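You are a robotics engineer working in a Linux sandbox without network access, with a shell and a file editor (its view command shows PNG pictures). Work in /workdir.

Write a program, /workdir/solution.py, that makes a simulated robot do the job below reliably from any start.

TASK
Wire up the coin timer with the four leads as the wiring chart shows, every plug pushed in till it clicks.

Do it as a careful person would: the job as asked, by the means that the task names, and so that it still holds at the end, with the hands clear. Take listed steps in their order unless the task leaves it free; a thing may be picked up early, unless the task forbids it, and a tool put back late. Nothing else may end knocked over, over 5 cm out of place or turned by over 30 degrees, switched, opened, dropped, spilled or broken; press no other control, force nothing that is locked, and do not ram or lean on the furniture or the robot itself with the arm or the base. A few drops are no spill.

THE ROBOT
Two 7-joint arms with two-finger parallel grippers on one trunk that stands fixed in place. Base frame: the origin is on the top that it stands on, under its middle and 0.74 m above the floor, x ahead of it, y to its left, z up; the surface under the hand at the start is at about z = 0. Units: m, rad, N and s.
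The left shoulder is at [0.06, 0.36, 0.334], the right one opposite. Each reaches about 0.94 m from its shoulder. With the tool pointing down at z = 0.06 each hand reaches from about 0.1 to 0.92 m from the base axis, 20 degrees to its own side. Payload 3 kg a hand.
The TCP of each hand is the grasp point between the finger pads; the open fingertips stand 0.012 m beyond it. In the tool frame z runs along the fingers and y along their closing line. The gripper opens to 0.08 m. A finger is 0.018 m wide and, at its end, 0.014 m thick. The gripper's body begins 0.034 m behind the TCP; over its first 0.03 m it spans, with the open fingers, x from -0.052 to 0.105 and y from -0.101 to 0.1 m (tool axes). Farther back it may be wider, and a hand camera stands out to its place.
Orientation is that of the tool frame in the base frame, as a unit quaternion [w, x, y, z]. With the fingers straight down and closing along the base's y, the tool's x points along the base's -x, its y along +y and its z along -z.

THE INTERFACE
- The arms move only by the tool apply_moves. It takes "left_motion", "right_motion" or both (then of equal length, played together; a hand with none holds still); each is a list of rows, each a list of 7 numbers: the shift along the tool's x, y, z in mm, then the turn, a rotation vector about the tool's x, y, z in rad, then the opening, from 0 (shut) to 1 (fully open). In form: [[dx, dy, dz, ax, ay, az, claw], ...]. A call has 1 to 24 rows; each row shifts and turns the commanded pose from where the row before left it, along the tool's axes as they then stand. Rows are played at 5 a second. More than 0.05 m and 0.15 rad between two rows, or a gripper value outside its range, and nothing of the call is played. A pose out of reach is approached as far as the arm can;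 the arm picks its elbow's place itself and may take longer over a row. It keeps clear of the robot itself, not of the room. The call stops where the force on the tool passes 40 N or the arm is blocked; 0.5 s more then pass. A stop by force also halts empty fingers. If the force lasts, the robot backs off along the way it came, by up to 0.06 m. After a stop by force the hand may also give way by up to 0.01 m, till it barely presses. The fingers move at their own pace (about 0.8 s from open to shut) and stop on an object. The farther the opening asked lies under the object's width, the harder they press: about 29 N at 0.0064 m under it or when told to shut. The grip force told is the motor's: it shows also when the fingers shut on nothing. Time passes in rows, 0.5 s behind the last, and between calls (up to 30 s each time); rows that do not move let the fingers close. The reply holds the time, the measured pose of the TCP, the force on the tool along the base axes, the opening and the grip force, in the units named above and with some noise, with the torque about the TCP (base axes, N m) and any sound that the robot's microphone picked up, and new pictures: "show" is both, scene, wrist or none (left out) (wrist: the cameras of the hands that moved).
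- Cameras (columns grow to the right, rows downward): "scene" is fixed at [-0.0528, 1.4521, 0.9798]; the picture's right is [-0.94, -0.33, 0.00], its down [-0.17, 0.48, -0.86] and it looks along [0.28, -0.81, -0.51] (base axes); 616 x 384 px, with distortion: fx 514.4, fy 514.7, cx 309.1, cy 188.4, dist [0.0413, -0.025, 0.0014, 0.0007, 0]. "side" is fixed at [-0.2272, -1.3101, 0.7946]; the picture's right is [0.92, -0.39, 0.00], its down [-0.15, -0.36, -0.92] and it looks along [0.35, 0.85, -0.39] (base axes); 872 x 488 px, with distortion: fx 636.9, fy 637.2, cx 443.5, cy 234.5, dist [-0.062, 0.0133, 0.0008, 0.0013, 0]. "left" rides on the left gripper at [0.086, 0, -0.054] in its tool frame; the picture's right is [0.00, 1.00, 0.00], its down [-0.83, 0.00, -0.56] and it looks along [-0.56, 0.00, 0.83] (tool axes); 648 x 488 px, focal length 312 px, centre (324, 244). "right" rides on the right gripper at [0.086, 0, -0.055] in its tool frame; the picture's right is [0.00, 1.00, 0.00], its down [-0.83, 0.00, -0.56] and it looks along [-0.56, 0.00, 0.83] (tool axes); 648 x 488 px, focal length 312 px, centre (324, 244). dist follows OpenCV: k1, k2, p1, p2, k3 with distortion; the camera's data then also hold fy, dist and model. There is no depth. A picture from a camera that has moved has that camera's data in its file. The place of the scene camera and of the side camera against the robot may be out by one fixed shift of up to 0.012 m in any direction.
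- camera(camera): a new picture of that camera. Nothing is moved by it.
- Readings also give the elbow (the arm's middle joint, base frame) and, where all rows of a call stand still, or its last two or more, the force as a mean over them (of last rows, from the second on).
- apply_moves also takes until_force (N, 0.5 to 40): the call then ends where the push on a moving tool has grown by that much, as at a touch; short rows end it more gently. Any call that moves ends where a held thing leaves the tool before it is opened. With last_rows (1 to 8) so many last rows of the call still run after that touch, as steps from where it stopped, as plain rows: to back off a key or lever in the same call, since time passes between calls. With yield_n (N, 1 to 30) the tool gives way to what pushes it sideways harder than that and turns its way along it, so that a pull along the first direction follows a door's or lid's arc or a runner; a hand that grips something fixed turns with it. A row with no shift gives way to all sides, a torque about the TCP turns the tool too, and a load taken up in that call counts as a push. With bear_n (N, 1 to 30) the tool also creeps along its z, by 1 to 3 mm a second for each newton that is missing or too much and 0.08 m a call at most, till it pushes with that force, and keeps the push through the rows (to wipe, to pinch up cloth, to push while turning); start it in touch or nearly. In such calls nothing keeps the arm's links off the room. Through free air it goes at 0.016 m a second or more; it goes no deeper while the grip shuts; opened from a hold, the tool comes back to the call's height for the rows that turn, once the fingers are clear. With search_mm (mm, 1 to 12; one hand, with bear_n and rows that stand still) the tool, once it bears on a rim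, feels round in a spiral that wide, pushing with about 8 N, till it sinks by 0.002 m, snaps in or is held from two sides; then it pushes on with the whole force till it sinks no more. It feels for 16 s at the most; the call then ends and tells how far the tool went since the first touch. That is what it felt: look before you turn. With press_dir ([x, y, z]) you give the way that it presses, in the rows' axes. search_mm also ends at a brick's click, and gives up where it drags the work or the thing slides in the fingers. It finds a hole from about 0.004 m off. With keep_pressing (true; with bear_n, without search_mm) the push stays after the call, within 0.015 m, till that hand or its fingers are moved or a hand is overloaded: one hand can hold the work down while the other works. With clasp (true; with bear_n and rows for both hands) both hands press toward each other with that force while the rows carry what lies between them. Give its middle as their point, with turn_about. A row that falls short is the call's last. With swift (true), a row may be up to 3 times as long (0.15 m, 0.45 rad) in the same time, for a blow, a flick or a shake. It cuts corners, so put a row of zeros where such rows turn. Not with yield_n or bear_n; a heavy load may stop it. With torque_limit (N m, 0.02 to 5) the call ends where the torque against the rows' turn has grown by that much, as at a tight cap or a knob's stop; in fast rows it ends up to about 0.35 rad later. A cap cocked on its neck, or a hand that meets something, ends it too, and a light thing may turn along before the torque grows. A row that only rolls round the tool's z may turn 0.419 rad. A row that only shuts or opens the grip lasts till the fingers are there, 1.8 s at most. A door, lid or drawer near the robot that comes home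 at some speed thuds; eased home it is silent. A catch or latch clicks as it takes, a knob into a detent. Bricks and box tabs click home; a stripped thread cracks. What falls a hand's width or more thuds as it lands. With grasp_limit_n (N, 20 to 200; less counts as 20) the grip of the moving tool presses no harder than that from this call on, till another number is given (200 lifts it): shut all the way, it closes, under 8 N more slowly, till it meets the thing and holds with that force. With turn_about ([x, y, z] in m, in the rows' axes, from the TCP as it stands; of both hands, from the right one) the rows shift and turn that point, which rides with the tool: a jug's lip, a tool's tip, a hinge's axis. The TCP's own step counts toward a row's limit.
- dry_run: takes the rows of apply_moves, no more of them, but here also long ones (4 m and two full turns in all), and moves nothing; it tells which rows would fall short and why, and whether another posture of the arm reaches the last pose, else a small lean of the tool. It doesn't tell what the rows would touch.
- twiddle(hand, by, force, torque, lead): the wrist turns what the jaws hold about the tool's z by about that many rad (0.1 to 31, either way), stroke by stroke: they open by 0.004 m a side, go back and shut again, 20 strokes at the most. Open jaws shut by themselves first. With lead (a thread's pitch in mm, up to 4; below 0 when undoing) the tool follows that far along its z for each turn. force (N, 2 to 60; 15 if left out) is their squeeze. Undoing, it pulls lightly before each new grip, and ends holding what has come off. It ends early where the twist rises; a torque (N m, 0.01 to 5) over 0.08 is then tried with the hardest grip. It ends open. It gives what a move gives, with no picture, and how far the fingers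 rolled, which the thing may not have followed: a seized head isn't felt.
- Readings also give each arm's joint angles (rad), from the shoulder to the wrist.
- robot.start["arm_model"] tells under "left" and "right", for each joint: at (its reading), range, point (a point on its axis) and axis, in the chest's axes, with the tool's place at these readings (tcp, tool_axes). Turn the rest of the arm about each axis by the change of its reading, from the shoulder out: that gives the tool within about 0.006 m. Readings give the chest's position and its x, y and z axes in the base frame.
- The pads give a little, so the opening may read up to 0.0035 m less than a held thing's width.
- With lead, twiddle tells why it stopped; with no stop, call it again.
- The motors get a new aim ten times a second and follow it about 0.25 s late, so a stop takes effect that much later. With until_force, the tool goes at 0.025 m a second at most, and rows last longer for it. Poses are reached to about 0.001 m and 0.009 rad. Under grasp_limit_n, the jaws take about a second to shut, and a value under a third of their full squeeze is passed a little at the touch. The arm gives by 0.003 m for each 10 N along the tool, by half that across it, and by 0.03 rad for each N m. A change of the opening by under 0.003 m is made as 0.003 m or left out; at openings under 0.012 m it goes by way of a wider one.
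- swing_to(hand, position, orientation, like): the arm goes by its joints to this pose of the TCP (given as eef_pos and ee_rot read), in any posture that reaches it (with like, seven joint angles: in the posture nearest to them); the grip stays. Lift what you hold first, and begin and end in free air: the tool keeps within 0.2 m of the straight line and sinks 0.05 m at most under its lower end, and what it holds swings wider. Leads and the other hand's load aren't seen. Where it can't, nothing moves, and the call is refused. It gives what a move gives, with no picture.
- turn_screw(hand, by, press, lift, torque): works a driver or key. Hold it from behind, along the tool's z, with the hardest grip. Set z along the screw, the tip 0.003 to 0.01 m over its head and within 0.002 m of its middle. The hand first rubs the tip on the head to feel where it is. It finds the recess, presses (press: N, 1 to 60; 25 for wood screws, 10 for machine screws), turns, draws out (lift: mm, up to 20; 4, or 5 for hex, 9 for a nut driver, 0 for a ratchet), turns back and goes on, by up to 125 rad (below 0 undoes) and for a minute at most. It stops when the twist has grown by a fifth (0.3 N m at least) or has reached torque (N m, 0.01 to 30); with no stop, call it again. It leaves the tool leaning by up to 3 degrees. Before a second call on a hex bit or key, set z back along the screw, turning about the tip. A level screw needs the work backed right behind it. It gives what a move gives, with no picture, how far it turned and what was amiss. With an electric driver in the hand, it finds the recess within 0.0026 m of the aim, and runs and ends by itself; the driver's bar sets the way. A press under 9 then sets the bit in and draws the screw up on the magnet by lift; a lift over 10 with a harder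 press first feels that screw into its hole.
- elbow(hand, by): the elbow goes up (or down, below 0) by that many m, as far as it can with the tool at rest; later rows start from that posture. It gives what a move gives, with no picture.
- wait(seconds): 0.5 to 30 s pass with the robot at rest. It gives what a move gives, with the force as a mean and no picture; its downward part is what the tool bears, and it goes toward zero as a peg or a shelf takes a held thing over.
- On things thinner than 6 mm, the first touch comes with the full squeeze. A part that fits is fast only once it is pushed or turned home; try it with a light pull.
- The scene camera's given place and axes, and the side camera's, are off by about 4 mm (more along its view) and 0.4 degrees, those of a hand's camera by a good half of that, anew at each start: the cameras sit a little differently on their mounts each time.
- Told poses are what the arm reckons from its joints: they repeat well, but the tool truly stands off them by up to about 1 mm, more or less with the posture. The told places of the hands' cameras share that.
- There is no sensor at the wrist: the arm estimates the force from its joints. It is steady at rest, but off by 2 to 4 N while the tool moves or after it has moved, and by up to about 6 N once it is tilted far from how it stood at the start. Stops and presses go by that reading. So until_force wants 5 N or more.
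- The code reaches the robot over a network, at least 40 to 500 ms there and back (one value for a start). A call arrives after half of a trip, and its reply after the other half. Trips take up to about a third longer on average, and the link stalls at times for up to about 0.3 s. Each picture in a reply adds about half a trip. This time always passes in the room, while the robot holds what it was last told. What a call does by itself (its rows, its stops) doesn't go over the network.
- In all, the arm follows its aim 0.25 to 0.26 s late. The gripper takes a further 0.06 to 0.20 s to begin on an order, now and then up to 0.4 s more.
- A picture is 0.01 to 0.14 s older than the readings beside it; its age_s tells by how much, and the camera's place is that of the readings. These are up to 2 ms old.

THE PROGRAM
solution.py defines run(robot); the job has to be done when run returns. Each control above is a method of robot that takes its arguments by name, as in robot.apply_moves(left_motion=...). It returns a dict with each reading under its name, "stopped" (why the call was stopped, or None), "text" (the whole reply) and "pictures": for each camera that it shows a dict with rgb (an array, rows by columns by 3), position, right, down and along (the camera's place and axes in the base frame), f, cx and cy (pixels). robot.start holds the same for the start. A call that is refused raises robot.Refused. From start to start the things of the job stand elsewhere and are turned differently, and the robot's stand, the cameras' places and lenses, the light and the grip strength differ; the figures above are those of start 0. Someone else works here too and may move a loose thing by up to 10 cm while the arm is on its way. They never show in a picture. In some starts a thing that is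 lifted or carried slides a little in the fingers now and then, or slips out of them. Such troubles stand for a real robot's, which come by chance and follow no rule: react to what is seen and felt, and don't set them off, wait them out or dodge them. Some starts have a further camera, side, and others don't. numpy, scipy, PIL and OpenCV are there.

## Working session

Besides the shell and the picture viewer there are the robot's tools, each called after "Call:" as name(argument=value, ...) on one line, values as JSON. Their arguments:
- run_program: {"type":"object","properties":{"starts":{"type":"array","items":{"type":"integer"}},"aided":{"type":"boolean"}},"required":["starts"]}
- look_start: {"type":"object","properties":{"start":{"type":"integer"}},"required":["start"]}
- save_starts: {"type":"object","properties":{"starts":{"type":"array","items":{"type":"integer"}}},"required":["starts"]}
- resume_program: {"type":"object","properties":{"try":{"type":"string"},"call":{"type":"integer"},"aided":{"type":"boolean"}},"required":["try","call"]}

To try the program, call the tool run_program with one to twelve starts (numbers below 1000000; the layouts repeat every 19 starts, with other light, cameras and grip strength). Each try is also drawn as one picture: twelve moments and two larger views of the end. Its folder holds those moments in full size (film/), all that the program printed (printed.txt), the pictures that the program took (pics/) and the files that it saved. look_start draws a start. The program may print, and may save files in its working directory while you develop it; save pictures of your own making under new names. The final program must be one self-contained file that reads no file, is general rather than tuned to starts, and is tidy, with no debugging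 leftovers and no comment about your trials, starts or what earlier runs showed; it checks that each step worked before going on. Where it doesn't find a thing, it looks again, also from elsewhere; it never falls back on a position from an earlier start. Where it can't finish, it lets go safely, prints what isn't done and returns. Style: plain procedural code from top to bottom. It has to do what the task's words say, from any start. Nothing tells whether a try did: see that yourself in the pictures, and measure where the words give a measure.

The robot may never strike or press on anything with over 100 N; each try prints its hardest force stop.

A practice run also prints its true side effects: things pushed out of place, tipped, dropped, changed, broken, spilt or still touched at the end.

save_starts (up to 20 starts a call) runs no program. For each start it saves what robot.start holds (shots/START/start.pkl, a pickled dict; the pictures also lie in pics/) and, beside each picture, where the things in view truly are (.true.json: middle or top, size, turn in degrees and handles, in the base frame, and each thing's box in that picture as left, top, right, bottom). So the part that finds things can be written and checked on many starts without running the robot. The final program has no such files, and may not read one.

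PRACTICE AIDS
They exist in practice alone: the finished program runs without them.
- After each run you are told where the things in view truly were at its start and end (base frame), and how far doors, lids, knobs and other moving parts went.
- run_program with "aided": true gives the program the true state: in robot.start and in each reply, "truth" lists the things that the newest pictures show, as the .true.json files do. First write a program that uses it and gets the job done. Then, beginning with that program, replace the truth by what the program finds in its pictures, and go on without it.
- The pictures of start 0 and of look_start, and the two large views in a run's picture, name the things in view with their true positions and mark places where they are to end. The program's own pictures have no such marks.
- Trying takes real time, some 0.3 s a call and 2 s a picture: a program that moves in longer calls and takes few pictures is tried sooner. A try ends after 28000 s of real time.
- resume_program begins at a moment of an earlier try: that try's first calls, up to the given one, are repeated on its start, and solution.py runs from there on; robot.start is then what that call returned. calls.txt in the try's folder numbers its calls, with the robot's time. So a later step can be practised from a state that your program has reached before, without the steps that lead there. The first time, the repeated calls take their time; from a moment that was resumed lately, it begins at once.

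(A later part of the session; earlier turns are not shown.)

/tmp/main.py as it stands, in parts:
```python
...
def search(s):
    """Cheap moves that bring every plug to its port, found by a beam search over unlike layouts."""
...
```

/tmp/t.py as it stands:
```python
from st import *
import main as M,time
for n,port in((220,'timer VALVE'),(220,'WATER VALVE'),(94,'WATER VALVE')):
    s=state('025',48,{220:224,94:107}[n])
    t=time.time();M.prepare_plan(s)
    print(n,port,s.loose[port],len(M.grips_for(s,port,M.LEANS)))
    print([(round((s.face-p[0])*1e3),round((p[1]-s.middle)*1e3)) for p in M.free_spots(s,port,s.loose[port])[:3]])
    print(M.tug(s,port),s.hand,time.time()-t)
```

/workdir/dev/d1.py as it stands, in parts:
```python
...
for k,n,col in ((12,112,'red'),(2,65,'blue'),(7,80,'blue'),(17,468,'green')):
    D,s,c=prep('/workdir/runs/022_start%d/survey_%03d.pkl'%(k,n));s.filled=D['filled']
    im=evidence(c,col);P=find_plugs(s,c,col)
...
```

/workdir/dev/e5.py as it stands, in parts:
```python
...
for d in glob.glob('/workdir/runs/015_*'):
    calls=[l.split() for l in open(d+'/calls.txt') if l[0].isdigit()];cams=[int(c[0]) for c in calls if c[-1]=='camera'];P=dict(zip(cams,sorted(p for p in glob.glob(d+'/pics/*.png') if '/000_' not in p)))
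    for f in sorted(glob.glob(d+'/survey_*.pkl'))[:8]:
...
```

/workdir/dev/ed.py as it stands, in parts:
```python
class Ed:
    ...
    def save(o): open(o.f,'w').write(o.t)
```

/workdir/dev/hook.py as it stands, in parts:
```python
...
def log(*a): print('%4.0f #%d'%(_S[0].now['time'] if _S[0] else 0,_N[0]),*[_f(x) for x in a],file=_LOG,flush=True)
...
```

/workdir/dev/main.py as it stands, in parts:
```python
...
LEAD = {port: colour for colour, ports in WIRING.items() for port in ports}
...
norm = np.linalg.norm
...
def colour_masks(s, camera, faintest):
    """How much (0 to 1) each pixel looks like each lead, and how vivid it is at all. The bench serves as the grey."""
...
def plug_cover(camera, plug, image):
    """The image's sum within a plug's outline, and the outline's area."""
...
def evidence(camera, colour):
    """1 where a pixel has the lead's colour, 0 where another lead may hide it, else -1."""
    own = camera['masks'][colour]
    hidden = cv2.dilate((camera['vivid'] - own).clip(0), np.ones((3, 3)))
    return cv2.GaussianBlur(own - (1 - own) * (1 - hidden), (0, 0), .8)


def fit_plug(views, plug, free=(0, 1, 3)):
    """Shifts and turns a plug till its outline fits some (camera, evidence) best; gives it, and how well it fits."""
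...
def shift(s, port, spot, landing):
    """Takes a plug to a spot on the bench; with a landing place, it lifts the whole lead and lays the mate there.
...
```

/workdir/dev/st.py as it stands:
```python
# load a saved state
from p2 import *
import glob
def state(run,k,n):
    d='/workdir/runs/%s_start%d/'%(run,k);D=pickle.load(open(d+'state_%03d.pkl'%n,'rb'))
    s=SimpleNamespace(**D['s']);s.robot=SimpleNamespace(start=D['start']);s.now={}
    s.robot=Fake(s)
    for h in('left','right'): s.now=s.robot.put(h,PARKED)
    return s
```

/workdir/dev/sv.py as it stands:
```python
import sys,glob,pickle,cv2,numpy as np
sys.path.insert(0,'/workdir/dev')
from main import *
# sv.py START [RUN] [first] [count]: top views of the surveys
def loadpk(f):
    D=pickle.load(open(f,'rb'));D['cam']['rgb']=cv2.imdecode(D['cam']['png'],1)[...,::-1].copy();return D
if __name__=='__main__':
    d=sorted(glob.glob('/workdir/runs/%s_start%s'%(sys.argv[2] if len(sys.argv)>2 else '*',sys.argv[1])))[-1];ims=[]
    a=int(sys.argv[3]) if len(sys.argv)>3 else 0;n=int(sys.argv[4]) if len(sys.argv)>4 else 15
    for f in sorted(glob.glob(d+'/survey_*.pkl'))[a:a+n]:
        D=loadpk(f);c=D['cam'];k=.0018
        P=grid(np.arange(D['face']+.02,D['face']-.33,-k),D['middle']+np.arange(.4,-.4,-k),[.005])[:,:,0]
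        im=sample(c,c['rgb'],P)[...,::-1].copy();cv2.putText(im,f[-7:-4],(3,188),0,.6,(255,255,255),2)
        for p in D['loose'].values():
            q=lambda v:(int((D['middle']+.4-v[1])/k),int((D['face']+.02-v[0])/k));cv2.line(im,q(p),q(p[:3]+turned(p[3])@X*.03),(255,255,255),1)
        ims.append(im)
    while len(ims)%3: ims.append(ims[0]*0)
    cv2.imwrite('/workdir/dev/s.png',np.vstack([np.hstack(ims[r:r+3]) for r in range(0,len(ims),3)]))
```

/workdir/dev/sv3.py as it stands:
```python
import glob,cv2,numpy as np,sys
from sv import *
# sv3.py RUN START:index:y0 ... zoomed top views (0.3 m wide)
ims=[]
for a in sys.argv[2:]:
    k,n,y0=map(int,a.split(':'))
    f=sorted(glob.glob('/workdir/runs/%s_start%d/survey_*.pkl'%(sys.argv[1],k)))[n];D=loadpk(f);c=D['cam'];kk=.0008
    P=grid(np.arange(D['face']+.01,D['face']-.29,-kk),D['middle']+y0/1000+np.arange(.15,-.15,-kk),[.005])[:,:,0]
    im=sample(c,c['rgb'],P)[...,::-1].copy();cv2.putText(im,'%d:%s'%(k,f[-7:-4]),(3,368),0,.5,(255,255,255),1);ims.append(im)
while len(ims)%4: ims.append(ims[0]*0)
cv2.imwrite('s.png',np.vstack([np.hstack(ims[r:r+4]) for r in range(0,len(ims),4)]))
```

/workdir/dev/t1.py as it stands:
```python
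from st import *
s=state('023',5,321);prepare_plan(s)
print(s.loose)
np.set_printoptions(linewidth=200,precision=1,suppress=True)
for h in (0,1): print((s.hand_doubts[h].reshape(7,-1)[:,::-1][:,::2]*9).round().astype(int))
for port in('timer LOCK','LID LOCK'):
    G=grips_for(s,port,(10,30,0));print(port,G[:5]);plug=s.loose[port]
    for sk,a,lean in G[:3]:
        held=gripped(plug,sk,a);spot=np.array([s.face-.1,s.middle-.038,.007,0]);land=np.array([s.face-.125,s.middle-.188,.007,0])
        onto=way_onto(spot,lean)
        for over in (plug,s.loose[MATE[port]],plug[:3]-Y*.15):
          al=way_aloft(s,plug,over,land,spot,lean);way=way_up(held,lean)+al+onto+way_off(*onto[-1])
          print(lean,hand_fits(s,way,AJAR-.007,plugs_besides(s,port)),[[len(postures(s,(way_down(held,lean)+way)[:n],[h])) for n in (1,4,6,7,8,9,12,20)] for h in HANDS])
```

```bash
cd /workdir/dev; echo $PYTHONPATH; mv /tmp/t.py t1.py; OMP_NUM_THREADS=1 python t1.py 2>&1 | tail -20; grep -c "def tug" main.py ../solution.py
```

```text
220 timer VALVE [ 0.3   0.02  0.01 -7.04] 0
[(100, 38), (100, 62), (150, 38)]
Traceback (most recent call last):
  File "/workdir/dev/t1.py", line 8, in <module>
    print(M.tug(s,port),s.hand,time.time()-t)
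          ~~~~~^^^^^^^^
  File "/workdir/dev/main.py", line 1167, in tug
    move(s, down[1:2], NARROW, .03, until_force=12)
    ~~~~^^^^^^^^^^^^^^^^^^^^^^^^^^^^^^^^^^^^^^^^^^^
  File "/workdir/dev/main.py", line 267, in move
    through = play(s, rows_along(s, path, opening, shift, .12), **options)
  File "/workdir/dev/main.py", line 252, in play
    s.now = s.robot.apply_moves(**{s.hand + '_motion': rows[first:first + 24]}, **options)
            ^^^^^^^^^^^^^^^^^^^
AttributeError: 'Fake' object has no attribute 'apply_moves'
main.py:1
../solution.py:1
```

Call:
resume_program(try="025_start48", call=220, aided=true)

```text
start 48: the program ran to its end; ended at 891 s after 138 calls; force stops 2, the hardest at 40 N; side effects: none; picture: runs/026_start48/film.png
truly, at the start (base frame, m): green lead middle [0.266, 0.387, 0.003]; green plug middle [0.391, 0.376, 0.007], turned -123.0 degrees; green plug middle [0.326, 0.276, 0.007], turned -123.0 degrees; red lead middle [0.26, 0.078, 0.003]; red plug middle [0.326, 0.183, 0.007], turned -61.0 degrees; red plug middle [0.384, 0.078, 0.007], turned -61.0 degrees; blue lead middle [0.274, -0.125, 0.004]; blue plug middle [0.331, -0.014, 0.007], turned -56.0 degrees; blue plug middle [0.397, -0.114, 0.007], turned -56.0 degrees; yellow lead middle [0.247, -0.194, 0.003]; yellow plug middle [0.372, -0.184, 0.007], turned -113.0 degrees; yellow plug middle [0.324, -0.294, 0.007], turned -113.0 degrees; wiring chart middle [0.64, 0.056, 0.163], turned -88.0 degrees; tall bamboo middle [0.365, -0.38, 0.099], turned -55.0 degrees
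truly, at the end (base frame, m): green lead middle [0.266, 0.387, 0.003]; green plug middle [0.391, 0.376, 0.007], turned -123.0 degrees; green plug middle [0.326, 0.276, 0.007], turned -123.0 degrees; red lead middle [0.272, 0.182, 0.005]; red plug middle [0.391, 0.251, 0.008], turned -84.0 degrees; red plug middle [0.363, 0.151, 0.021], turned -67.0 degrees; blue lead middle [0.309, -0.144, 0.013]; blue plug middle [0.368, -0.034, 0.012], turned -21.0 degrees; blue plug middle [0.426, -0.225, 0.042], turned -90.0 degrees; yellow lead middle [0.254, 0.106, 0.007]; yellow plug middle [0.333, 0.001, 0.01], turned 58.0 degrees; yellow plug middle [0.38, 0.146, 0.007], turned 96.0 degrees; wiring chart middle [0.64, 0.056, 0.163], turned -88.0 degrees; pine sprig middle [0.368, -0.814, 0.07], turned -90.0 degrees; tall bamboo middle [0.365, -0.38, 0.099], turned -55.0 degrees; purple kale rosette middle [0.29, -0.395, 0.044], turned -90.0 degrees
Stopped: too many setbacks. Not plugged in: COIN ACCEPTOR, LID LOCK, POWER SUPPLY, timer COIN, timer LOCK, timer POWER, timer VALVE.
```

```bash
cd /workdir/dev; cut -c1-260 ../runs/026_start48/log.txt | head -70
```

```text
 599 #224 SURVEY@220 home 2 rL[48 212 6] rR[77 115 28] yL[58 105 8] yR[108 -38 -33] gL[49 339 -32] gR[116 239 -32] bL[180 100 47] bR[150 -39 3] / stack gryb r>y:6 r>b:7 y>r:28 y>b:2 b>r:15 b>y:16
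 599 #224    odd (r [79 109 23] z21 98 22) (b [181 97 50] z10 76 24) (b [152 -39 3] z9 80 22) (y [105 -42 148] z10 100 22) (y [58 105 -174] z7 90 14)
 602 #226 SURVEY@224 home 2 rL[47 213 4] rR[76 119 28] yL[60 106 7] yR[108 -36 -30] gL[48 340 -32] gR[116 239 -32] bL[179 101 44] bR[150 -38 2] / stack gryb r>y:10 r>b:13 y>r:33 y>b:2 b>r:16 b>y:16
 602 #226    odd (r [79 109 23] z21 98 22) (b [181 97 50] z10 76 24) (b [152 -39 3] z9 80 22) (y [105 -42 148] z10 100 22) (y [58 105 -174] z7 90 14)
 602 #226   plan 14.9 | bL(100,-88)~(125,-200)
 626 #238   pick bL r sk0 l10 sh [181 98 50] w 15.2 err [1.0 0.9 0.5] 0
 669 #244   ! apply  row 3 (right hand): FORCE  (-0.3 -1 1.3)
 672 #245 LIFT bL [100 -88 0] [125 -200 0] True
 678 #249 SURVEY@245 home 0 rL[47 212 6] rR[76 114 29] yL[58 105 7] yR[108 -38 -33] gL[49 339 -32] gR[116 239 -32] bL[100 -94 0] bR[125 -171 -25] / stack gryb r>y:6 y>r:30
 678 #249    odd (r [79 109 23] z21 98 22) (b [102 -93 2] z10 90 20) (b [126 -169 -28] z9 79 23) (y [105 -42 148] z9 99 21) (y [58 105 -174] z7 90 14)
 678 #249   plan 15.7 | bR
 706 #263   pick bR l sk0 l30 [126 -169 -29] w 15.2 err [-0.3 -0.0 -2.0] -1
 725 #273   push True [-0.2 -0.6 0.4] lean41 ih (2.01 77) true [-0.9 -0.2 2.7] 80 -1 port [0.0 -0.3 -1.3] 0.39 F [-6.9 -1.1 0.4]
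 732 #278 SURVEY@274 home 1 rL[51 210 5] rR[80 113 28] yL[63 105 8] yR[111 -39 -32] gL[54 338 -32] gR[119 237 -32] bL[91 -108 68] / stack gryb r>y:4 y>r:31
 732 #278    odd (r [79 109 23] z21 98 22) (b [91 -107 66] z11 69 29) (y [105 -42 148] z10 100 22) (y [58 105 -174] z7 90 14)
 732 #278   plan 14.8 | bL
 756 #289   pick bL r sk0 l30 None w 26.2 line 16 (b [91 -107 66] z11 69 29)
 756 #289 CONNECT bL False
 763 #293 SURVEY@289 home 1 rL[49 212 5] rR[77 115 28] yL[60 106 8] yR[108 -37 -32] gL[50 340 -32] gR[117 239 -32] bL[89 -107 68] / stack gryb r>y:3 y>r:35
 763 #293    odd (r [79 109 23] z21 98 22) (b [91 -107 66] z11 69 29) (y [105 -42 148] z10 100 22) (y [58 105 -174] z7 90 14)
 763 #293   plan 16.7 | bL
 774 #299   pick bL r sk0 l30 None w 26.2 line 16 (b [91 -107 66] z11 69 29)
 774 #299 CONNECT bL False
 780 #303 SURVEY@299 home 1 rL[48 213 5] rR[77 115 29] yL[60 106 8] yR[109 -37 -32] gL[50 340 -32] gR[117 240 -32] bL[89 -107 68] / stack gryb r>y:3 y>r:35
 780 #303    odd (r [79 109 23] z21 98 22) (b [91 -107 66] z11 69 29) (y [105 -42 148] z10 100 22) (y [58 105 -174] z7 90 14)
 780 #303   plan 18.2 | bL
 786 #305   swing failed right [-0.3,-0.4,1.3,2.8,1.4,0.5,-1.5] [2.7,0.7,-1.8,2.8,1.5,0.7,-1.5]
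 793 #310   pick bL r sk0 l30 None w 26.2 line 16 (b [91 -107 66] z11 69 29)
 793 #310 CONNECT bL False
 801 #315 SURVEY@310 home 1 rL[47 212 5] rR[77 114 28] yL[59 105 8] yR[108 -37 -32] gL[49 339 -32] gR[116 239 -32] bL[89 -107 68] / stack gryb r>y:5 y>r:36
 801 #315    odd (r [79 109 23] z21 98 22) (b [91 -107 66] z11 69 29) (y [105 -42 148] z10 100 22) (y [58 105 -174] z7 90 14)
 801 #315   plan 19.7 | bL
 813 #321   ! apply  row 8 (right hand): FORCE  (-1.4 -1.7 1.5)
 823 #325 TUG bL True
 832 #330 SURVEY@325 home 1 rL[47 212 6] rR[77 114 28] yL[59 104 9] yR[109 -37 -32] gL[49 339 -32] gR[116 239 -32] bL[88 -102 78] / stack gryb r>y:13 y>r:32
 832 #330    odd (r [79 109 23] z21 98 22) (b [90 -101 78] z11 72 28) (y [105 -42 148] z10 100 22) (y [58 105 -174] z7 90 14)
 832 #330   plan 12.7 | bL
 839 #333   swing failed right [-0.3,-0.4,1.3,2.8,1.4,0.3,-1.2] [2.7,0.5,-1.7,2.8,1.5,0.5,-1.2]
 868 #349   pick bL l sk-24 l30 [83 -97 58] w 15.4 err [1.5 -1.1 -4.0] 4
 875 #352   ih None true [-6.7 0.3 4.0] 72 0 w 15.4
 875 #352   laydown
 891 #358 END real 834 cpu 21.6 
```

```bash
cd /workdir/dev; python sv3.py 026 48:1:0 48:2:-50 48:3:-100 48:7:-100; ls ../runs/026_start48/pics | tail -30 | tr '\n' ' '; sed -n 315,326p ../runs/026_start48/calls.txt
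```

```text
310_left.json 310_left.png 322_left.json 322_left.png 331_right.json 331_right.png 334_right.json 334_right.png 338_right.json 338_right.png 342_right.json 342_right.png 344_right.json 344_right.png 348_right.json 348_right.png 353_right.json 353_right.png 355_right.json 355_right.png 361_right.json 361_right.png 376_right.json 376_right.png 392_left.json 392_left.png 394_left.json 394_left.png 399_left.json 399_left.png 315 801.5 s camera
316 805.1 s swing_to
317 806.8 s swing_to
318 808.5 s swing_to
319 808.6 s dry_run
320 813.0 s apply_moves
321 816.1 s apply_moves
322 817.3 s apply_moves
323 820.7 s apply_moves
324 822.0 s apply_moves
325 823.4 s apply_moves
326 826.0 s apply_moves
```

View /workdir/dev/s.png

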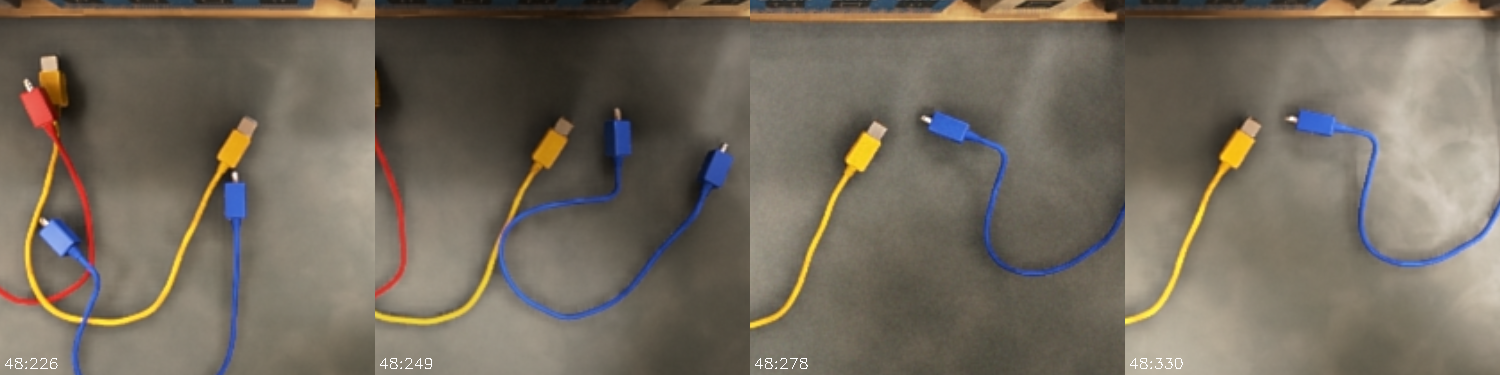

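```bash
cd /workdir/runs; grep -H "push \|  ih None" */log.txt | python -c "
import sys,re
n=0
for l in sys.stdin:
    m=re.search(r'true \[[^]]*\] (\d+) (-?\d+)',l)
    if m:
        n+=1
        if abs(int(m[2]))>45: print(l[:200].strip())
print(n)
"; echo; grep -H "odd" 02[2-5]*/log.txt | python -c "
import sys,re
seen=set()
for l in sys.stdin:
    for q in re.findall(r'\((\w) \[([^]]*)\] z(\d+) (\d+) (\d+)\)',l):
        h=int(q[1].split()[2])
        k=(l.split('/')[0],q[0])
        if abs(h)>110 and k not in seen: seen.add(k);print(k,l.split(':')[1][:10],q)
"; cd 026_start48; ls pics | head -100 | grep png | tr '\n' ' '
```

```text
015_start1/log.txt: 728 #279   push False [-4.6 0.3 4.6] inhand 4.92 true [5.4 0.5 0.9] 100 -179 port [0.0 0.3 -1.0] 0.506
018_start1/log.txt: 793 #306   push True [-2.9 0.2 1.4] ih (0.956 0.596) true [8.2 0.2 0.4] 94 179 port [0.0 0.0 -1.0] 0.497 F [-1.1 1.9 0.8]
020_start0/log.txt: 125 #84   push True [1.4 0.1 -0.6] ih (1.66 -1.94) true [-1.9 -1.1 -1.5] 90 58 port [0.0 -2.7 -0.5] 0.468 F [-5.7 2.2 -0.7]
020_start6/log.txt: 270 #151   push True [-1.1 0.0 1.7] ih (0.5 0.5) true [6.8 0.5 -0.1] 90 -180 port [0.0 0.3 -0.3] 0.536 F [-2.8 1.1 -0.3]
020_start6/log.txt: 422 #226   push True [-0.9 0.6 0.6] ih (0.9 0.9) true [3.5 0.2 0.0] 90 -179 port [0.0 1.0 -0.5] 0.437 F [-7.4 0.7 0.0]
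020_start9/log.txt: 155 #103   push True [-0.4 0.0 0.8] ih (-0.1 -0.1) true [6.3 0.1 0.0] 90 -180 port [0.0 0.8 0.0] 0.564 F [-5.7 1.9 0.7]
022_start17/log.txt: 430 #219   push True [2.8 0.0 -0.8] ih (3.75 0.868) true [-0.3 -0.3 0.9] 93 -180 port [0.0 0.2 0.5] 0.439 F [-7.3 1.3 -0.5]
022_start17/log.txt: 647 #304   push True [2.0 -0.2 -1.5] ih (-1.82 1.75) true [1.5 -0.1 2.0] 84 -180 port [0.0 0.2 -0.3] 0.664 F [-7.0 2.1 0.9]
022_start17/log.txt: 716 #337   push True [2.4 -0.3 0.6] ih (2.07 0.988) true [0.1 0.1 -0.2] 90 -180 port [0.0 0.3 0.3] 0.671 F [-0.3 -0.8 0.6]
025_start48/log.txt: 478 #164   push True [-1.1 1.4 1.8] lean30 ih (1.38 97) true [7.0 -1.6 0.2] 100 -180 port [0.0 0.5 -0.3] 0.5 F [-1.4 -1.7 0.4]
025_start48/log.txt: 529 #188   push True [1.1 -0.2 -0.3] lean36 ih (3.08 73) true [4.8 -1.4 2.9] 75 -180 port [0.0 -0.5 -0.3] 0.177 F [-5.7 1.3 1.9]
025_start54/log.txt: 596 #250   ih None true [0.9 0.5 0.8] 90 -180 w 15
025_start54/log.txt: 704 #305   push True [-0.9 -1.4 1.6] lean30 ih (0.052 100) true [5.1 0.6 -1.1] 100 -179 port [0.0 -1.0 -0.5] 0.33 F [0.7 -2.7 0.4]
466

('022_start0', 'g') 1116 #437  ('g', '126 12 146', '12', '76', '30')
('022_start1', 'y') 1298 #460  ('y', '73 -31 -176', '10', '103', '25')
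('022_start10', 'y')  501 #193  ('y', '125 -26 -165', '12', '82', '28')
('022_start17', 'r')  153 #58   ('r', '67 56 -180', '7', '90', '14')
('022_start3', 'y')  950 #382  ('y', '145 168 115', '10', '81', '24')
('022_start7', 'y') 1028 #406  ('y', '145 161 114', '10', '82', '23')
('023_start1', 'y')  599 #229  ('y', '135 -25 -151', '12', '76', '30')
('023_start3', 'g')  593 #269  ('g', '125 -206 157', '10', '89', '21')
('023_start9', 'y')  476 #216  ('y', '130 -26 -148', '12', '76', '30')
('024_start11', 'g')  868 #308  ('g', '132 -128 -112', '10', '79', '25')
('025_start48', 'y')  373 #131  ('y', '113 -44 130', '7', '90', '14')
('025_start51', 'g')  766 #296  ('g', '179 42 115', '10', '89', '16')
('025_start54', 'r')  249 #98   ('r', '112 94 -178', '7', '90', '14')
264_right.png 266_right.png 275_right.png 277_right.png 291_right.png 302_left.png 304_left.png 310_left.png 322_left.png 331_right.png 334_right.png 338_right.png 342_right.png 344_right.png 348_right.png 353_right.png 355_right.png 361_right.png 376_right.png 392_left.png 394_left.png 399_left.png 
```

```bash
cd /workdir/dev; cat sv.py | head -30; grep -n "#2[3-5][0-9] " ../runs/025_start54/log.txt | cut -c1-250; python - <<'EOF'
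from sv import *
D=loadpk('/workdir/runs/025_start54/hand_250.pkl');a=D['cam']['rgb'][...,::-1]
r='/workdir/runs/026_start48/pics/'
ims=[a]+[cv2.imread(r+f) for f in('342_right.png','344_right.png','331_right.png','334_right.png','392_left.png')]
cv2.imwrite('s.png',np.vstack([np.hstack(ims[:3]),np.hstack(ims[3:])]))
EOF
```

```text
import sys,glob,pickle,cv2,numpy as np
sys.path.insert(0,'/workdir/dev')
from main import *
# sv.py START [RUN] [first] [count]: top views of the surveys
def loadpk(f):
    D=pickle.load(open(f,'rb'));D['cam']['rgb']=cv2.imdecode(D['cam']['png'],1)[...,::-1].copy();return D
if __name__=='__main__':
    d=sorted(glob.glob('/workdir/runs/%s_start%s'%(sys.argv[2] if len(sys.argv)>2 else '*',sys.argv[1])))[-1];ims=[]
    a=int(sys.argv[3]) if len(sys.argv)>3 else 0;n=int(sys.argv[4]) if len(sys.argv)>4 else 15
    for f in sorted(glob.glob(d+'/survey_*.pkl'))[a:a+n]:
        D=loadpk(f);c=D['cam'];k=.0018
        P=grid(np.arange(D['face']+.02,D['face']-.33,-k),D['middle']+np.arange(.4,-.4,-k),[.005])[:,:,0]
        im=sample(c,c['rgb'],P)[...,::-1].copy();cv2.putText(im,f[-7:-4],(3,188),0,.6,(255,255,255),2)
        for p in D['loose'].values():
            q=lambda v:(int((D['middle']+.4-v[1])/k),int((D['face']+.02-v[0])/k));cv2.line(im,q(p),q(p[:3]+turned(p[3])@X*.03),(255,255,255),1)
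        ims.append(im)
    while len(ims)%3: ims.append(ims[0]*0)
    cv2.imwrite('/workdir/dev/s.png',np.vstack([np.hstack(ims[r:r+3]) for r in range(0,len(ims),3)]))
70: 562 #232 SURVEY@229 home 4 rL[81 166 39] rR[132 49 -54] yL[151 -178 -2] yR[126 -261 0] / stack ygbr y>b:7 b>y:27 b>g:7
71: 562 #232    odd (r [80 166 -139] z8 84 19) (r [130 47 127] z7 91 15) (y [150 -178 -3] z8 87 17)
72: 562 #232   plan 7.5 | rR
73: 588 #247   pick rR l sk12 l30 [129 48 -42] w 15 err [-2.2 -0.3 0.0] 179
74: 596 #250   ih None true [0.9 0.5 0.8] 90 -180 w 15
75: 596 #250   laydown
```

View /workdir/dev/s.png

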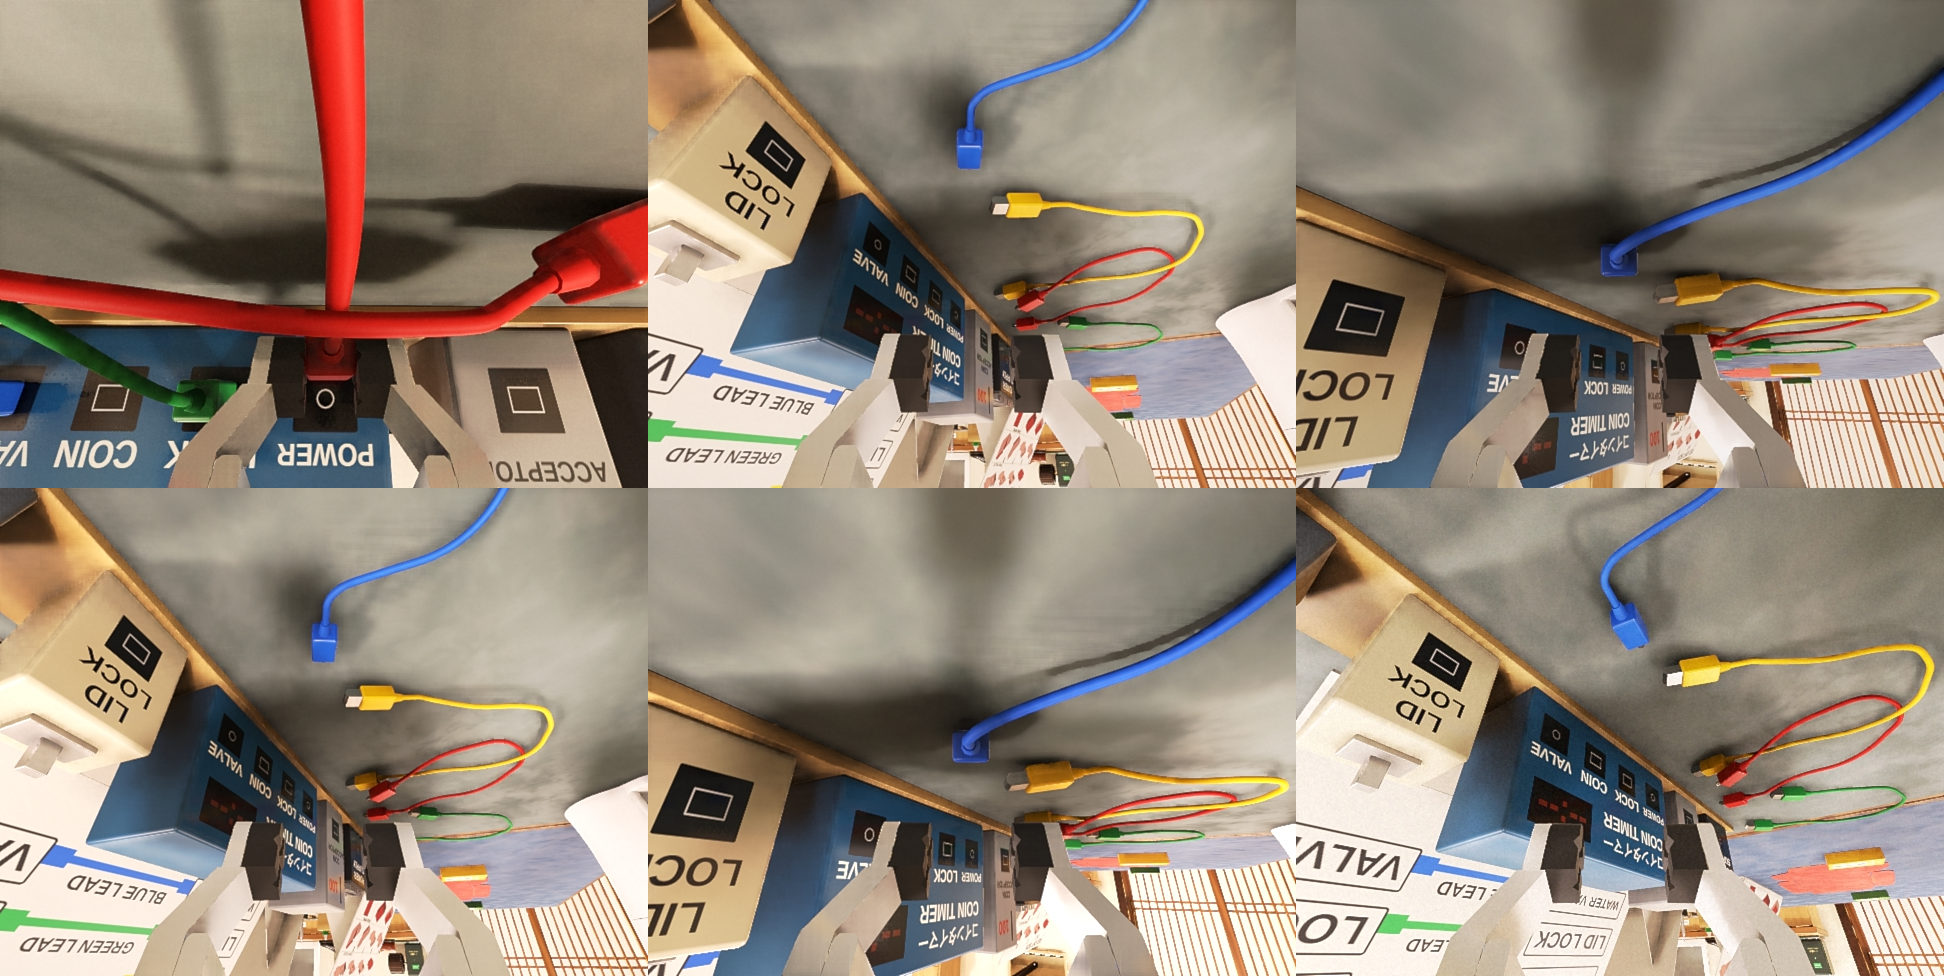

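```bash
cd /workdir/dev; cat ../runs/025_start48/pics/$(ls ../runs/025_start48/pics | grep json | sed -n 12p) | head -c 700; echo; grep -c camera ../runs/025_start48/calls.txt; ls ../runs/025_start48/pics | grep -c png; ls ../runs/025_start48/pics | grep png | head -12 | tr '\n' ' '; grep camera ../runs/025_start48/calls.txt | head -12 | tr '\n' ' '; grep -n "picks.pkl" *.py | head
```

```text
{"position": [0.2847, -0.0306, 0.0416], "right": [0.0004, 1.0, -0.0025], "down": [0.4386, 0.002, 0.8987], "along": [0.8987, -0.0014, -0.4386], "f": 312.1, "cx": 324.0, "cy": 244.0, "age_s": 0.036}
84
88
000_left.png 000_right.png 000_scene.png 000_side.png 003_left.png 007_right.png 015_right.png 017_right.png 021_right.png 035_left.png 038_left.png 044_left.png 3 2.3 s camera 6 6.3 s camera 12 19.1 s camera 14 22.2 s camera 17 31.6 s camera 28 55.3 s camera 30 59.9 s camera 35 72.4 s camera 43 86.2 s camera 47 91.7 s camera 49 96.3 s camera 61 146.2 s camera e3.py:22:pickle.dump(out,open('picks.pkl','wb'));print(len(out))
e4.py:3:for k in pickle.load(open('picks.pkl','rb')):
e5.py:10:for k in pickle.load(open('picks.pkl','rb')):
```

```bash
cd /workdir/dev; cat > e11.py <<'EOF'
# collects the two views of each pick with the true plug
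from sv import *
import json,re
out=[]
for d in sorted(glob.glob('/workdir/runs/02[3-5]_start*'))+['/workdir/runs/026_start48']:
    calls=[int(l.split()[0]) for l in open(d+'/calls.txt') if 'camera' in l]
    pics=[f for f in sorted(glob.glob(d+'/pics/*.png')) if not f.split('/')[-1].startswith('000')]
    if '026' in d: calls=calls[-len(pics):]
    if len(calls)!=len(pics): print('mismatch',d,len(calls),len(pics));continue
    L=open(d+'/log.txt').read().split('\n');shift=None
    src=L if '026' not in d else open('/workdir/runs/025_start48/log.txt').read().split('\n')
    for l in src:
        if ' rig ' in l: shift=dict(zip('lr',[np.array(v.split(),float)/1000 for v in re.findall(r'\[([^]]*)\]',l)]))
    last=None
    for l in L:
        m=re.match(r'\s*\d+ #(\d+) +(\S+) (.*)',l)
        if not m: continue
        c=int(m[1])
        if m[2].startswith('SURVEY'): last=c
        if m[2]=='pick':
            cs=[k for k,n in enumerate(calls) if last<n<=c]
            if len(cs)<2: continue
            w=m[3].split();D=loadpk(d+'/survey_%03d.pkl'%last)
            port=list(LEAD)['rL rR yL yR gL gR bL bR'.split().index(w[0])];col=LEAD[port]
            T=D['truth'];T=T['things'] if isinstance(T,dict) else T
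            T=[t for t in T if 'plug' in t['name'] and col in t['name']]
            if not T or port not in D['loose']: continue
            t=min(T,key=lambda t:norm(np.array(t['centre'])-D['loose'][port][:3]))
            out.append(dict(d=d,c=c,port=port,pics=[pics[k] for k in cs[-2:]],shift=shift[w[1]],hand=w[1],guess=D['loose'][port],t=t,face=D['face'],middle=D['middle'],grey=D['grey'],line=m[3]))
pickle.dump(out,open('picks2.pkl','wb'));print(len(out))
print(np.histogram([k['t']['tilt'] for k in out],[0,70,75,80,85,88,92,95,100,105,180]))
EOF
python e11.py
cat > e12.py <<'EOF'
from sv import *
import json
def load(k,f):
    c={a:np.array(b,float) if isinstance(b,list) else b for a,b in json.load(open(f[:-4]+'.json')).items()}
    c['rgb']=cv2.imread(f)[...,::-1].copy()
    A=np.array([c['right'],c['down'],c['along']]).T@np.linalg.inv(np.array([[0,1,0],[-.83,0,-.56],[-.56,0,.83]]).T)
    c['position']=c['position']+A@k['shift']
    s=SimpleNamespace(face=k['face'],middle=k['middle'],hand='h',grey={'h':k['grey']})
    c['masks'],c['vivid']=colour_masks(s,c,7);return c
if __name__=='__main__':
  R=[]
  for n,k in enumerate(pickle.load(open('picks2.pkl','rb'))):
    if abs(k['t']['tilt']-90)<3 and n%4: continue
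    col=LEAD[k['port']];V=[(c,evidence(c,col)) for c in (load(k,f) for f in k['pics'])]
    seen,q=fit_plug(V[:1],k['guess'])
    p4,q4=fit_plug(V,seen,(0,1,2,3));p5,q5=fit_plug(V,np.append(p4,0),range(5))
    # tip on the bench: height and pitch go together
    best=max((fit_plug(V,np.append(seen+[0,0,.0002*abs(r),0],r),range(5)) for r in(-16,0,10)),key=lambda a:a[1])
    cov=lambda p:np.divide(*plug_cover(V[1][0],p,V[1][1]))
    R.append([k['t']['tilt']-90,p5[4],best[0][4],k['t']['centre'][2]*1e3,p4[2]*1e3,best[0][2]*1e3,cov(p4),cov(best[0]),q4,best[1],n])
  R=np.array(R);np.save('e12.npy',R);np.set_printoptions(suppress=True,linewidth=200,precision=2)
  R=R[R[:,0].argsort()];print(R[np.abs(R[:,0])>7][:,:10])
  lv=R[np.abs(R[:,0])<=3];print(len(lv),'level',np.percentile(lv[:,2],[0,2,10,50,90,98,100]),np.percentile(lv[:,1],[0,2,10,50,90,98,100]))
EOF
OMP_NUM_THREADS=1 python e12.py
```

```text
505
(array([  3,   9,  51,  66,  53, 320,   0,   1,   2,   0]), array([  0,  70,  75,  80,  85,  88,  92,  95, 100, 105, 180]))
[[-21.   -14.   -15.   ...   0.73   0.61   0.86]
 [-21.   -15.48 -15.   ...   0.73   0.6    0.85]
 [-21.   -14.96 -14.48 ...   0.73   0.6    0.86]
 ...
 [ -8.    11.    12.48 ...   0.83   0.99   1.11]
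 [ 10.    19.48  20.48 ...   0.91   1.03   1.35]
 [ 11.    25.    31.   ...   0.92   1.02   1.38]]
88 level [-4.52 -1.82  3.48 18.22 24.3  30.63 46.  ] [-1.   -0.12  3.   17.24 24.14 31.38 45.  ]
```

```bash
cd /workdir/dev; python - <<'EOF'
import numpy as np,pickle
K=pickle.load(open('picks2.pkl','rb'))
R=np.load('e12.npy');R=R[R[:,0].argsort()]
for r in R[R[:,0]<-12]: print(' '.join('%6.2f'%v for v in r[:10]),K[int(r[10])]['d'][-11:],K[int(r[10])]['line'][:40])
for a,b in((-13,-10),(-10,-6),(-6,-3),(-3,3),(3,20)):
    q=R[(R[:,0]>a)&(R[:,0]<=b)];print(a,b,len(q),'pitch',np.percentile(q[:,2],[0,10,50,90,100]).round(),'z4',np.percentile(q[:,4],[0,10,50,90,100]).round(1),'cov',np.percentile(q[:,6],[0,10,50]).round(2))
EOF
```

```text
-21.00 -14.00 -15.00  11.00   8.00  10.70   0.35   0.73   0.61   0.86 026_start48 bL r sk0 l30 None w 26.2 line 16 (b [91 
-21.00 -15.48 -15.00  11.00   8.50  11.46   0.35   0.73   0.60   0.85 026_start48 bL r sk0 l30 None w 26.2 line 16 (b [91 
-21.00 -14.96 -14.48  11.00   9.00  11.20   0.34   0.73   0.60   0.86 026_start48 bL r sk0 l30 None w 26.2 line 16 (b [91 
-19.00  -4.00  -5.00  14.00  13.74  15.18   0.48   0.55   0.73   0.87 /023_start5 yL r sk0 l30 None w 26.2 line 18 (y [111
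-19.00  18.00  19.00  11.00   7.50   4.70   0.75   0.71   0.90   1.12 /023_start0 yL r sk0 l30 [50 151 16] w 15.4 err [3.1
-19.00   3.48   4.48  11.00   8.48   8.44   0.82   0.78   0.94   1.03 024_start18 yR r sk0 l10 sh [79 -115 -26] w 15.5 err
-19.00  -3.00  -4.00  14.00  14.98  15.18   0.50   0.57   0.73   0.87 /023_start5 yL r sk0 l30 None w 26.2 line 18 (y [111
-18.00  -2.48 -16.00  11.00   7.00  11.44   0.51   0.79   0.72   0.87 026_start48 bL l sk-24 l30 [83 -97 58] w 15.4 err [1
-17.00   0.00  -4.00  12.00   9.00  10.70   0.65   0.69   0.81   0.97 025_start54 yR r sk0 l30 [80 -24 -6] w 15.3 err [0.3
-17.00   2.00  -1.48  11.00   7.50   9.46   0.69   0.68   0.84   0.97 024_start18 yR r sk12 l30 [142 -47 -45] w 15.5 err [
-16.00  -9.92 -13.00  10.00   7.00  10.20   0.51   0.72   0.72   0.89 024_start13 gL r sk0 l30 [72 25 5] w 15.5 err [2.3 0
-16.00  17.48  16.00  11.00   7.48   5.70   0.77   0.72   0.91   1.14 /023_start0 yL r sk0 l30 [147 71 23] w 15.4 err [2.5
-15.00  27.00  27.48  10.00   7.00   4.20   0.79   0.76   0.91   1.17 025_start41 yL r sk0 l30 [71 126 7] w 15.1 err [1.4 
-15.00  41.48  41.52  10.00   7.26  10.70   0.62   0.65   0.84   1.15 /023_start5 yL r sk0 l30 sh None w 26.2 line 23 (y [
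-15.00  20.52  26.48  10.00   7.50   3.20   0.75   0.73   0.89   1.12 /023_start3 yL r sk0 l30 [49 113 5] w 15.2 err [0.2 
-15.00  38.04  42.00  10.00   7.74   9.20   0.60   0.61   0.81   1.10 /023_start5 yL r sk0 l30 sh None w 26.2 line 23 (y [
-15.00  24.00  26.00  10.00   7.74   3.70   0.80   0.77   0.94   1.19 /023_start0 yL r sk0 l30 [102 135 20] w 15.4 err [1.
-15.00   0.52   0.00  10.00   7.74   8.70   0.77   0.75   0.90   1.07 025_start48 yL r sk0 l30 [92 56 3] w 15.2 err [-4.9 
-15.00  18.96  24.96  13.00  11.22   7.46   0.77   0.74   0.92   1.16 025_start41 yR r sk0 l30 sh [167 -59 -45] w 15.1 err
-15.00  29.00  27.40  10.00   7.48   3.48   0.76   0.73   0.90   1.17 025_start38 yL r sk0 l30 [71 124 6] w 15.6 err [0.8 
-15.00  25.96  26.40  10.00   8.24   3.72   0.76   0.75   0.88   1.14 024_start10 yL r sk0 l30 [43 114 -6] w 15.3 err [0.3
-15.00   4.00   4.96  10.00   8.50   7.70   0.83   0.81   0.94   1.04 025_start54 yR r sk0 l10 sh [123 -49 1] w 15.3 err [
-15.00  18.00  18.00  10.00   7.74   4.96   0.77   0.70   0.92   1.15 025_start55 yR r sk0 l30 [48 -45 -23] w 15.4 err [1.
-14.00  -3.00  -2.48  10.00  10.22  11.20   0.81   0.82   0.92   1.02 026_start48 bL r sk0 l10 sh [181 98 50] w 15.2 err [
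-14.00   3.00   6.00  12.00  10.72  10.20   0.79   0.76   0.94   1.13 /023_start1 yR r sk0 l30 sh [138 -27 -28] w 14.8 err
-14.00   8.48  14.00  12.00   9.74   7.70   0.83   0.79   0.96   1.20 /023_start9 yR r sk0 l30 sh [135 -27 -26] w 14.7 err
-14.00  21.00  27.40  10.00   7.50   3.46   0.80   0.77   0.93   1.19 /023_start1 yL r sk0 l30 [70 125 6] w 15.2 err [2.5 
-14.00  -1.00  -9.48  10.00   7.00   9.70   0.66   0.76   0.80   0.95 024_start14 gL r sk0 l30 [44 24 6] w 15.1 err [2.6 0
-13.00   0.48   0.08  10.00   7.24   7.44   0.67   0.67   0.82   0.98 024_start11 bR r sk0 l30 sh [111 -168 5] w 15.3 err 
-13.00  26.48  31.52   9.00   7.74   3.96   0.77   0.77   0.90   1.21 024_start11 yL r sk0 l30 [45 126 0] w 15.4 err [0.3 
-13.00  -5.00  -4.48  10.00   7.00   7.70   0.63   0.68   0.79   0.94 025_start51 gR r sk0 l30 [73 -164 12] w 15.2 err [3.
-13.00  -7.96  -7.96  12.00  10.50  12.68   0.53   0.66   0.70   0.87 025_start49 gL r sk0 l30 sh [167 62 -5] w 13.3 err [
-13.00   7.48   7.00   9.00   6.50   5.70   0.68   0.64   0.79   0.95 /023_start2 gR r sk0 l30 [72 -125 -2] w 15.1 err [-0
-13.00  -3.52  -6.00   9.00   6.00   7.44   0.67   0.73   0.79   0.93 /023_start2 gR r sk0 l30 [48 -173 -20] w 15.1 err [1
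-13.00   7.00  11.00  10.00   9.50   8.20   0.78   0.74   0.93   1.14 /024_start6 yL r sk0 l30 [46 115 -6] w 15.4 err [1.1
-13.00  28.48  19.00  10.00   7.50   5.70   0.79   0.72   0.92   1.14 /023_start3 yL r sk0 l30 [72 158 18] w 15.4 err [-0.
-13.00   4.00  -2.56  10.00   7.00   8.22   0.68   0.69   0.82   0.97 025_start40 gL r sk0 l30 [47 24 10] w 15.4 err [1.7 
-13.00  22.00  22.52  10.00   8.50   4.70   0.82   0.77   0.96   1.20 /023_start0 yL r sk0 l30 [72 158 17] w 15.4 err [0.8
-13 -10 36 pitch [-10.  -6.   9.  26.  28.] z4 [ 5.8  6.5  7.   8.2 10. ] cov [0.65 0.67 0.74]
-10 -6 55 pitch [-4. -3. 10. 22. 30.] z4 [ 5.7  7.   7.   9.  10. ] cov [0.64 0.71 0.82]
-6 -3 53 pitch [-12.  -1.  12.  22.  31.] z4 [ 6.5  7.   7.5 10.9 13. ] cov [0.76 0.8  0.87]
-3 3 76 pitch [-5.  4. 18. 24. 46.] z4 [ 6.   6.5  7.2  9.  13. ] cov [0.59 0.8  0.9 ]
3 20 3 pitch [20. 21. 23. 29. 31.] z4 [ 8.   8.1  8.5 10.9 11.5] cov [0.94 0.94 0.95]
```

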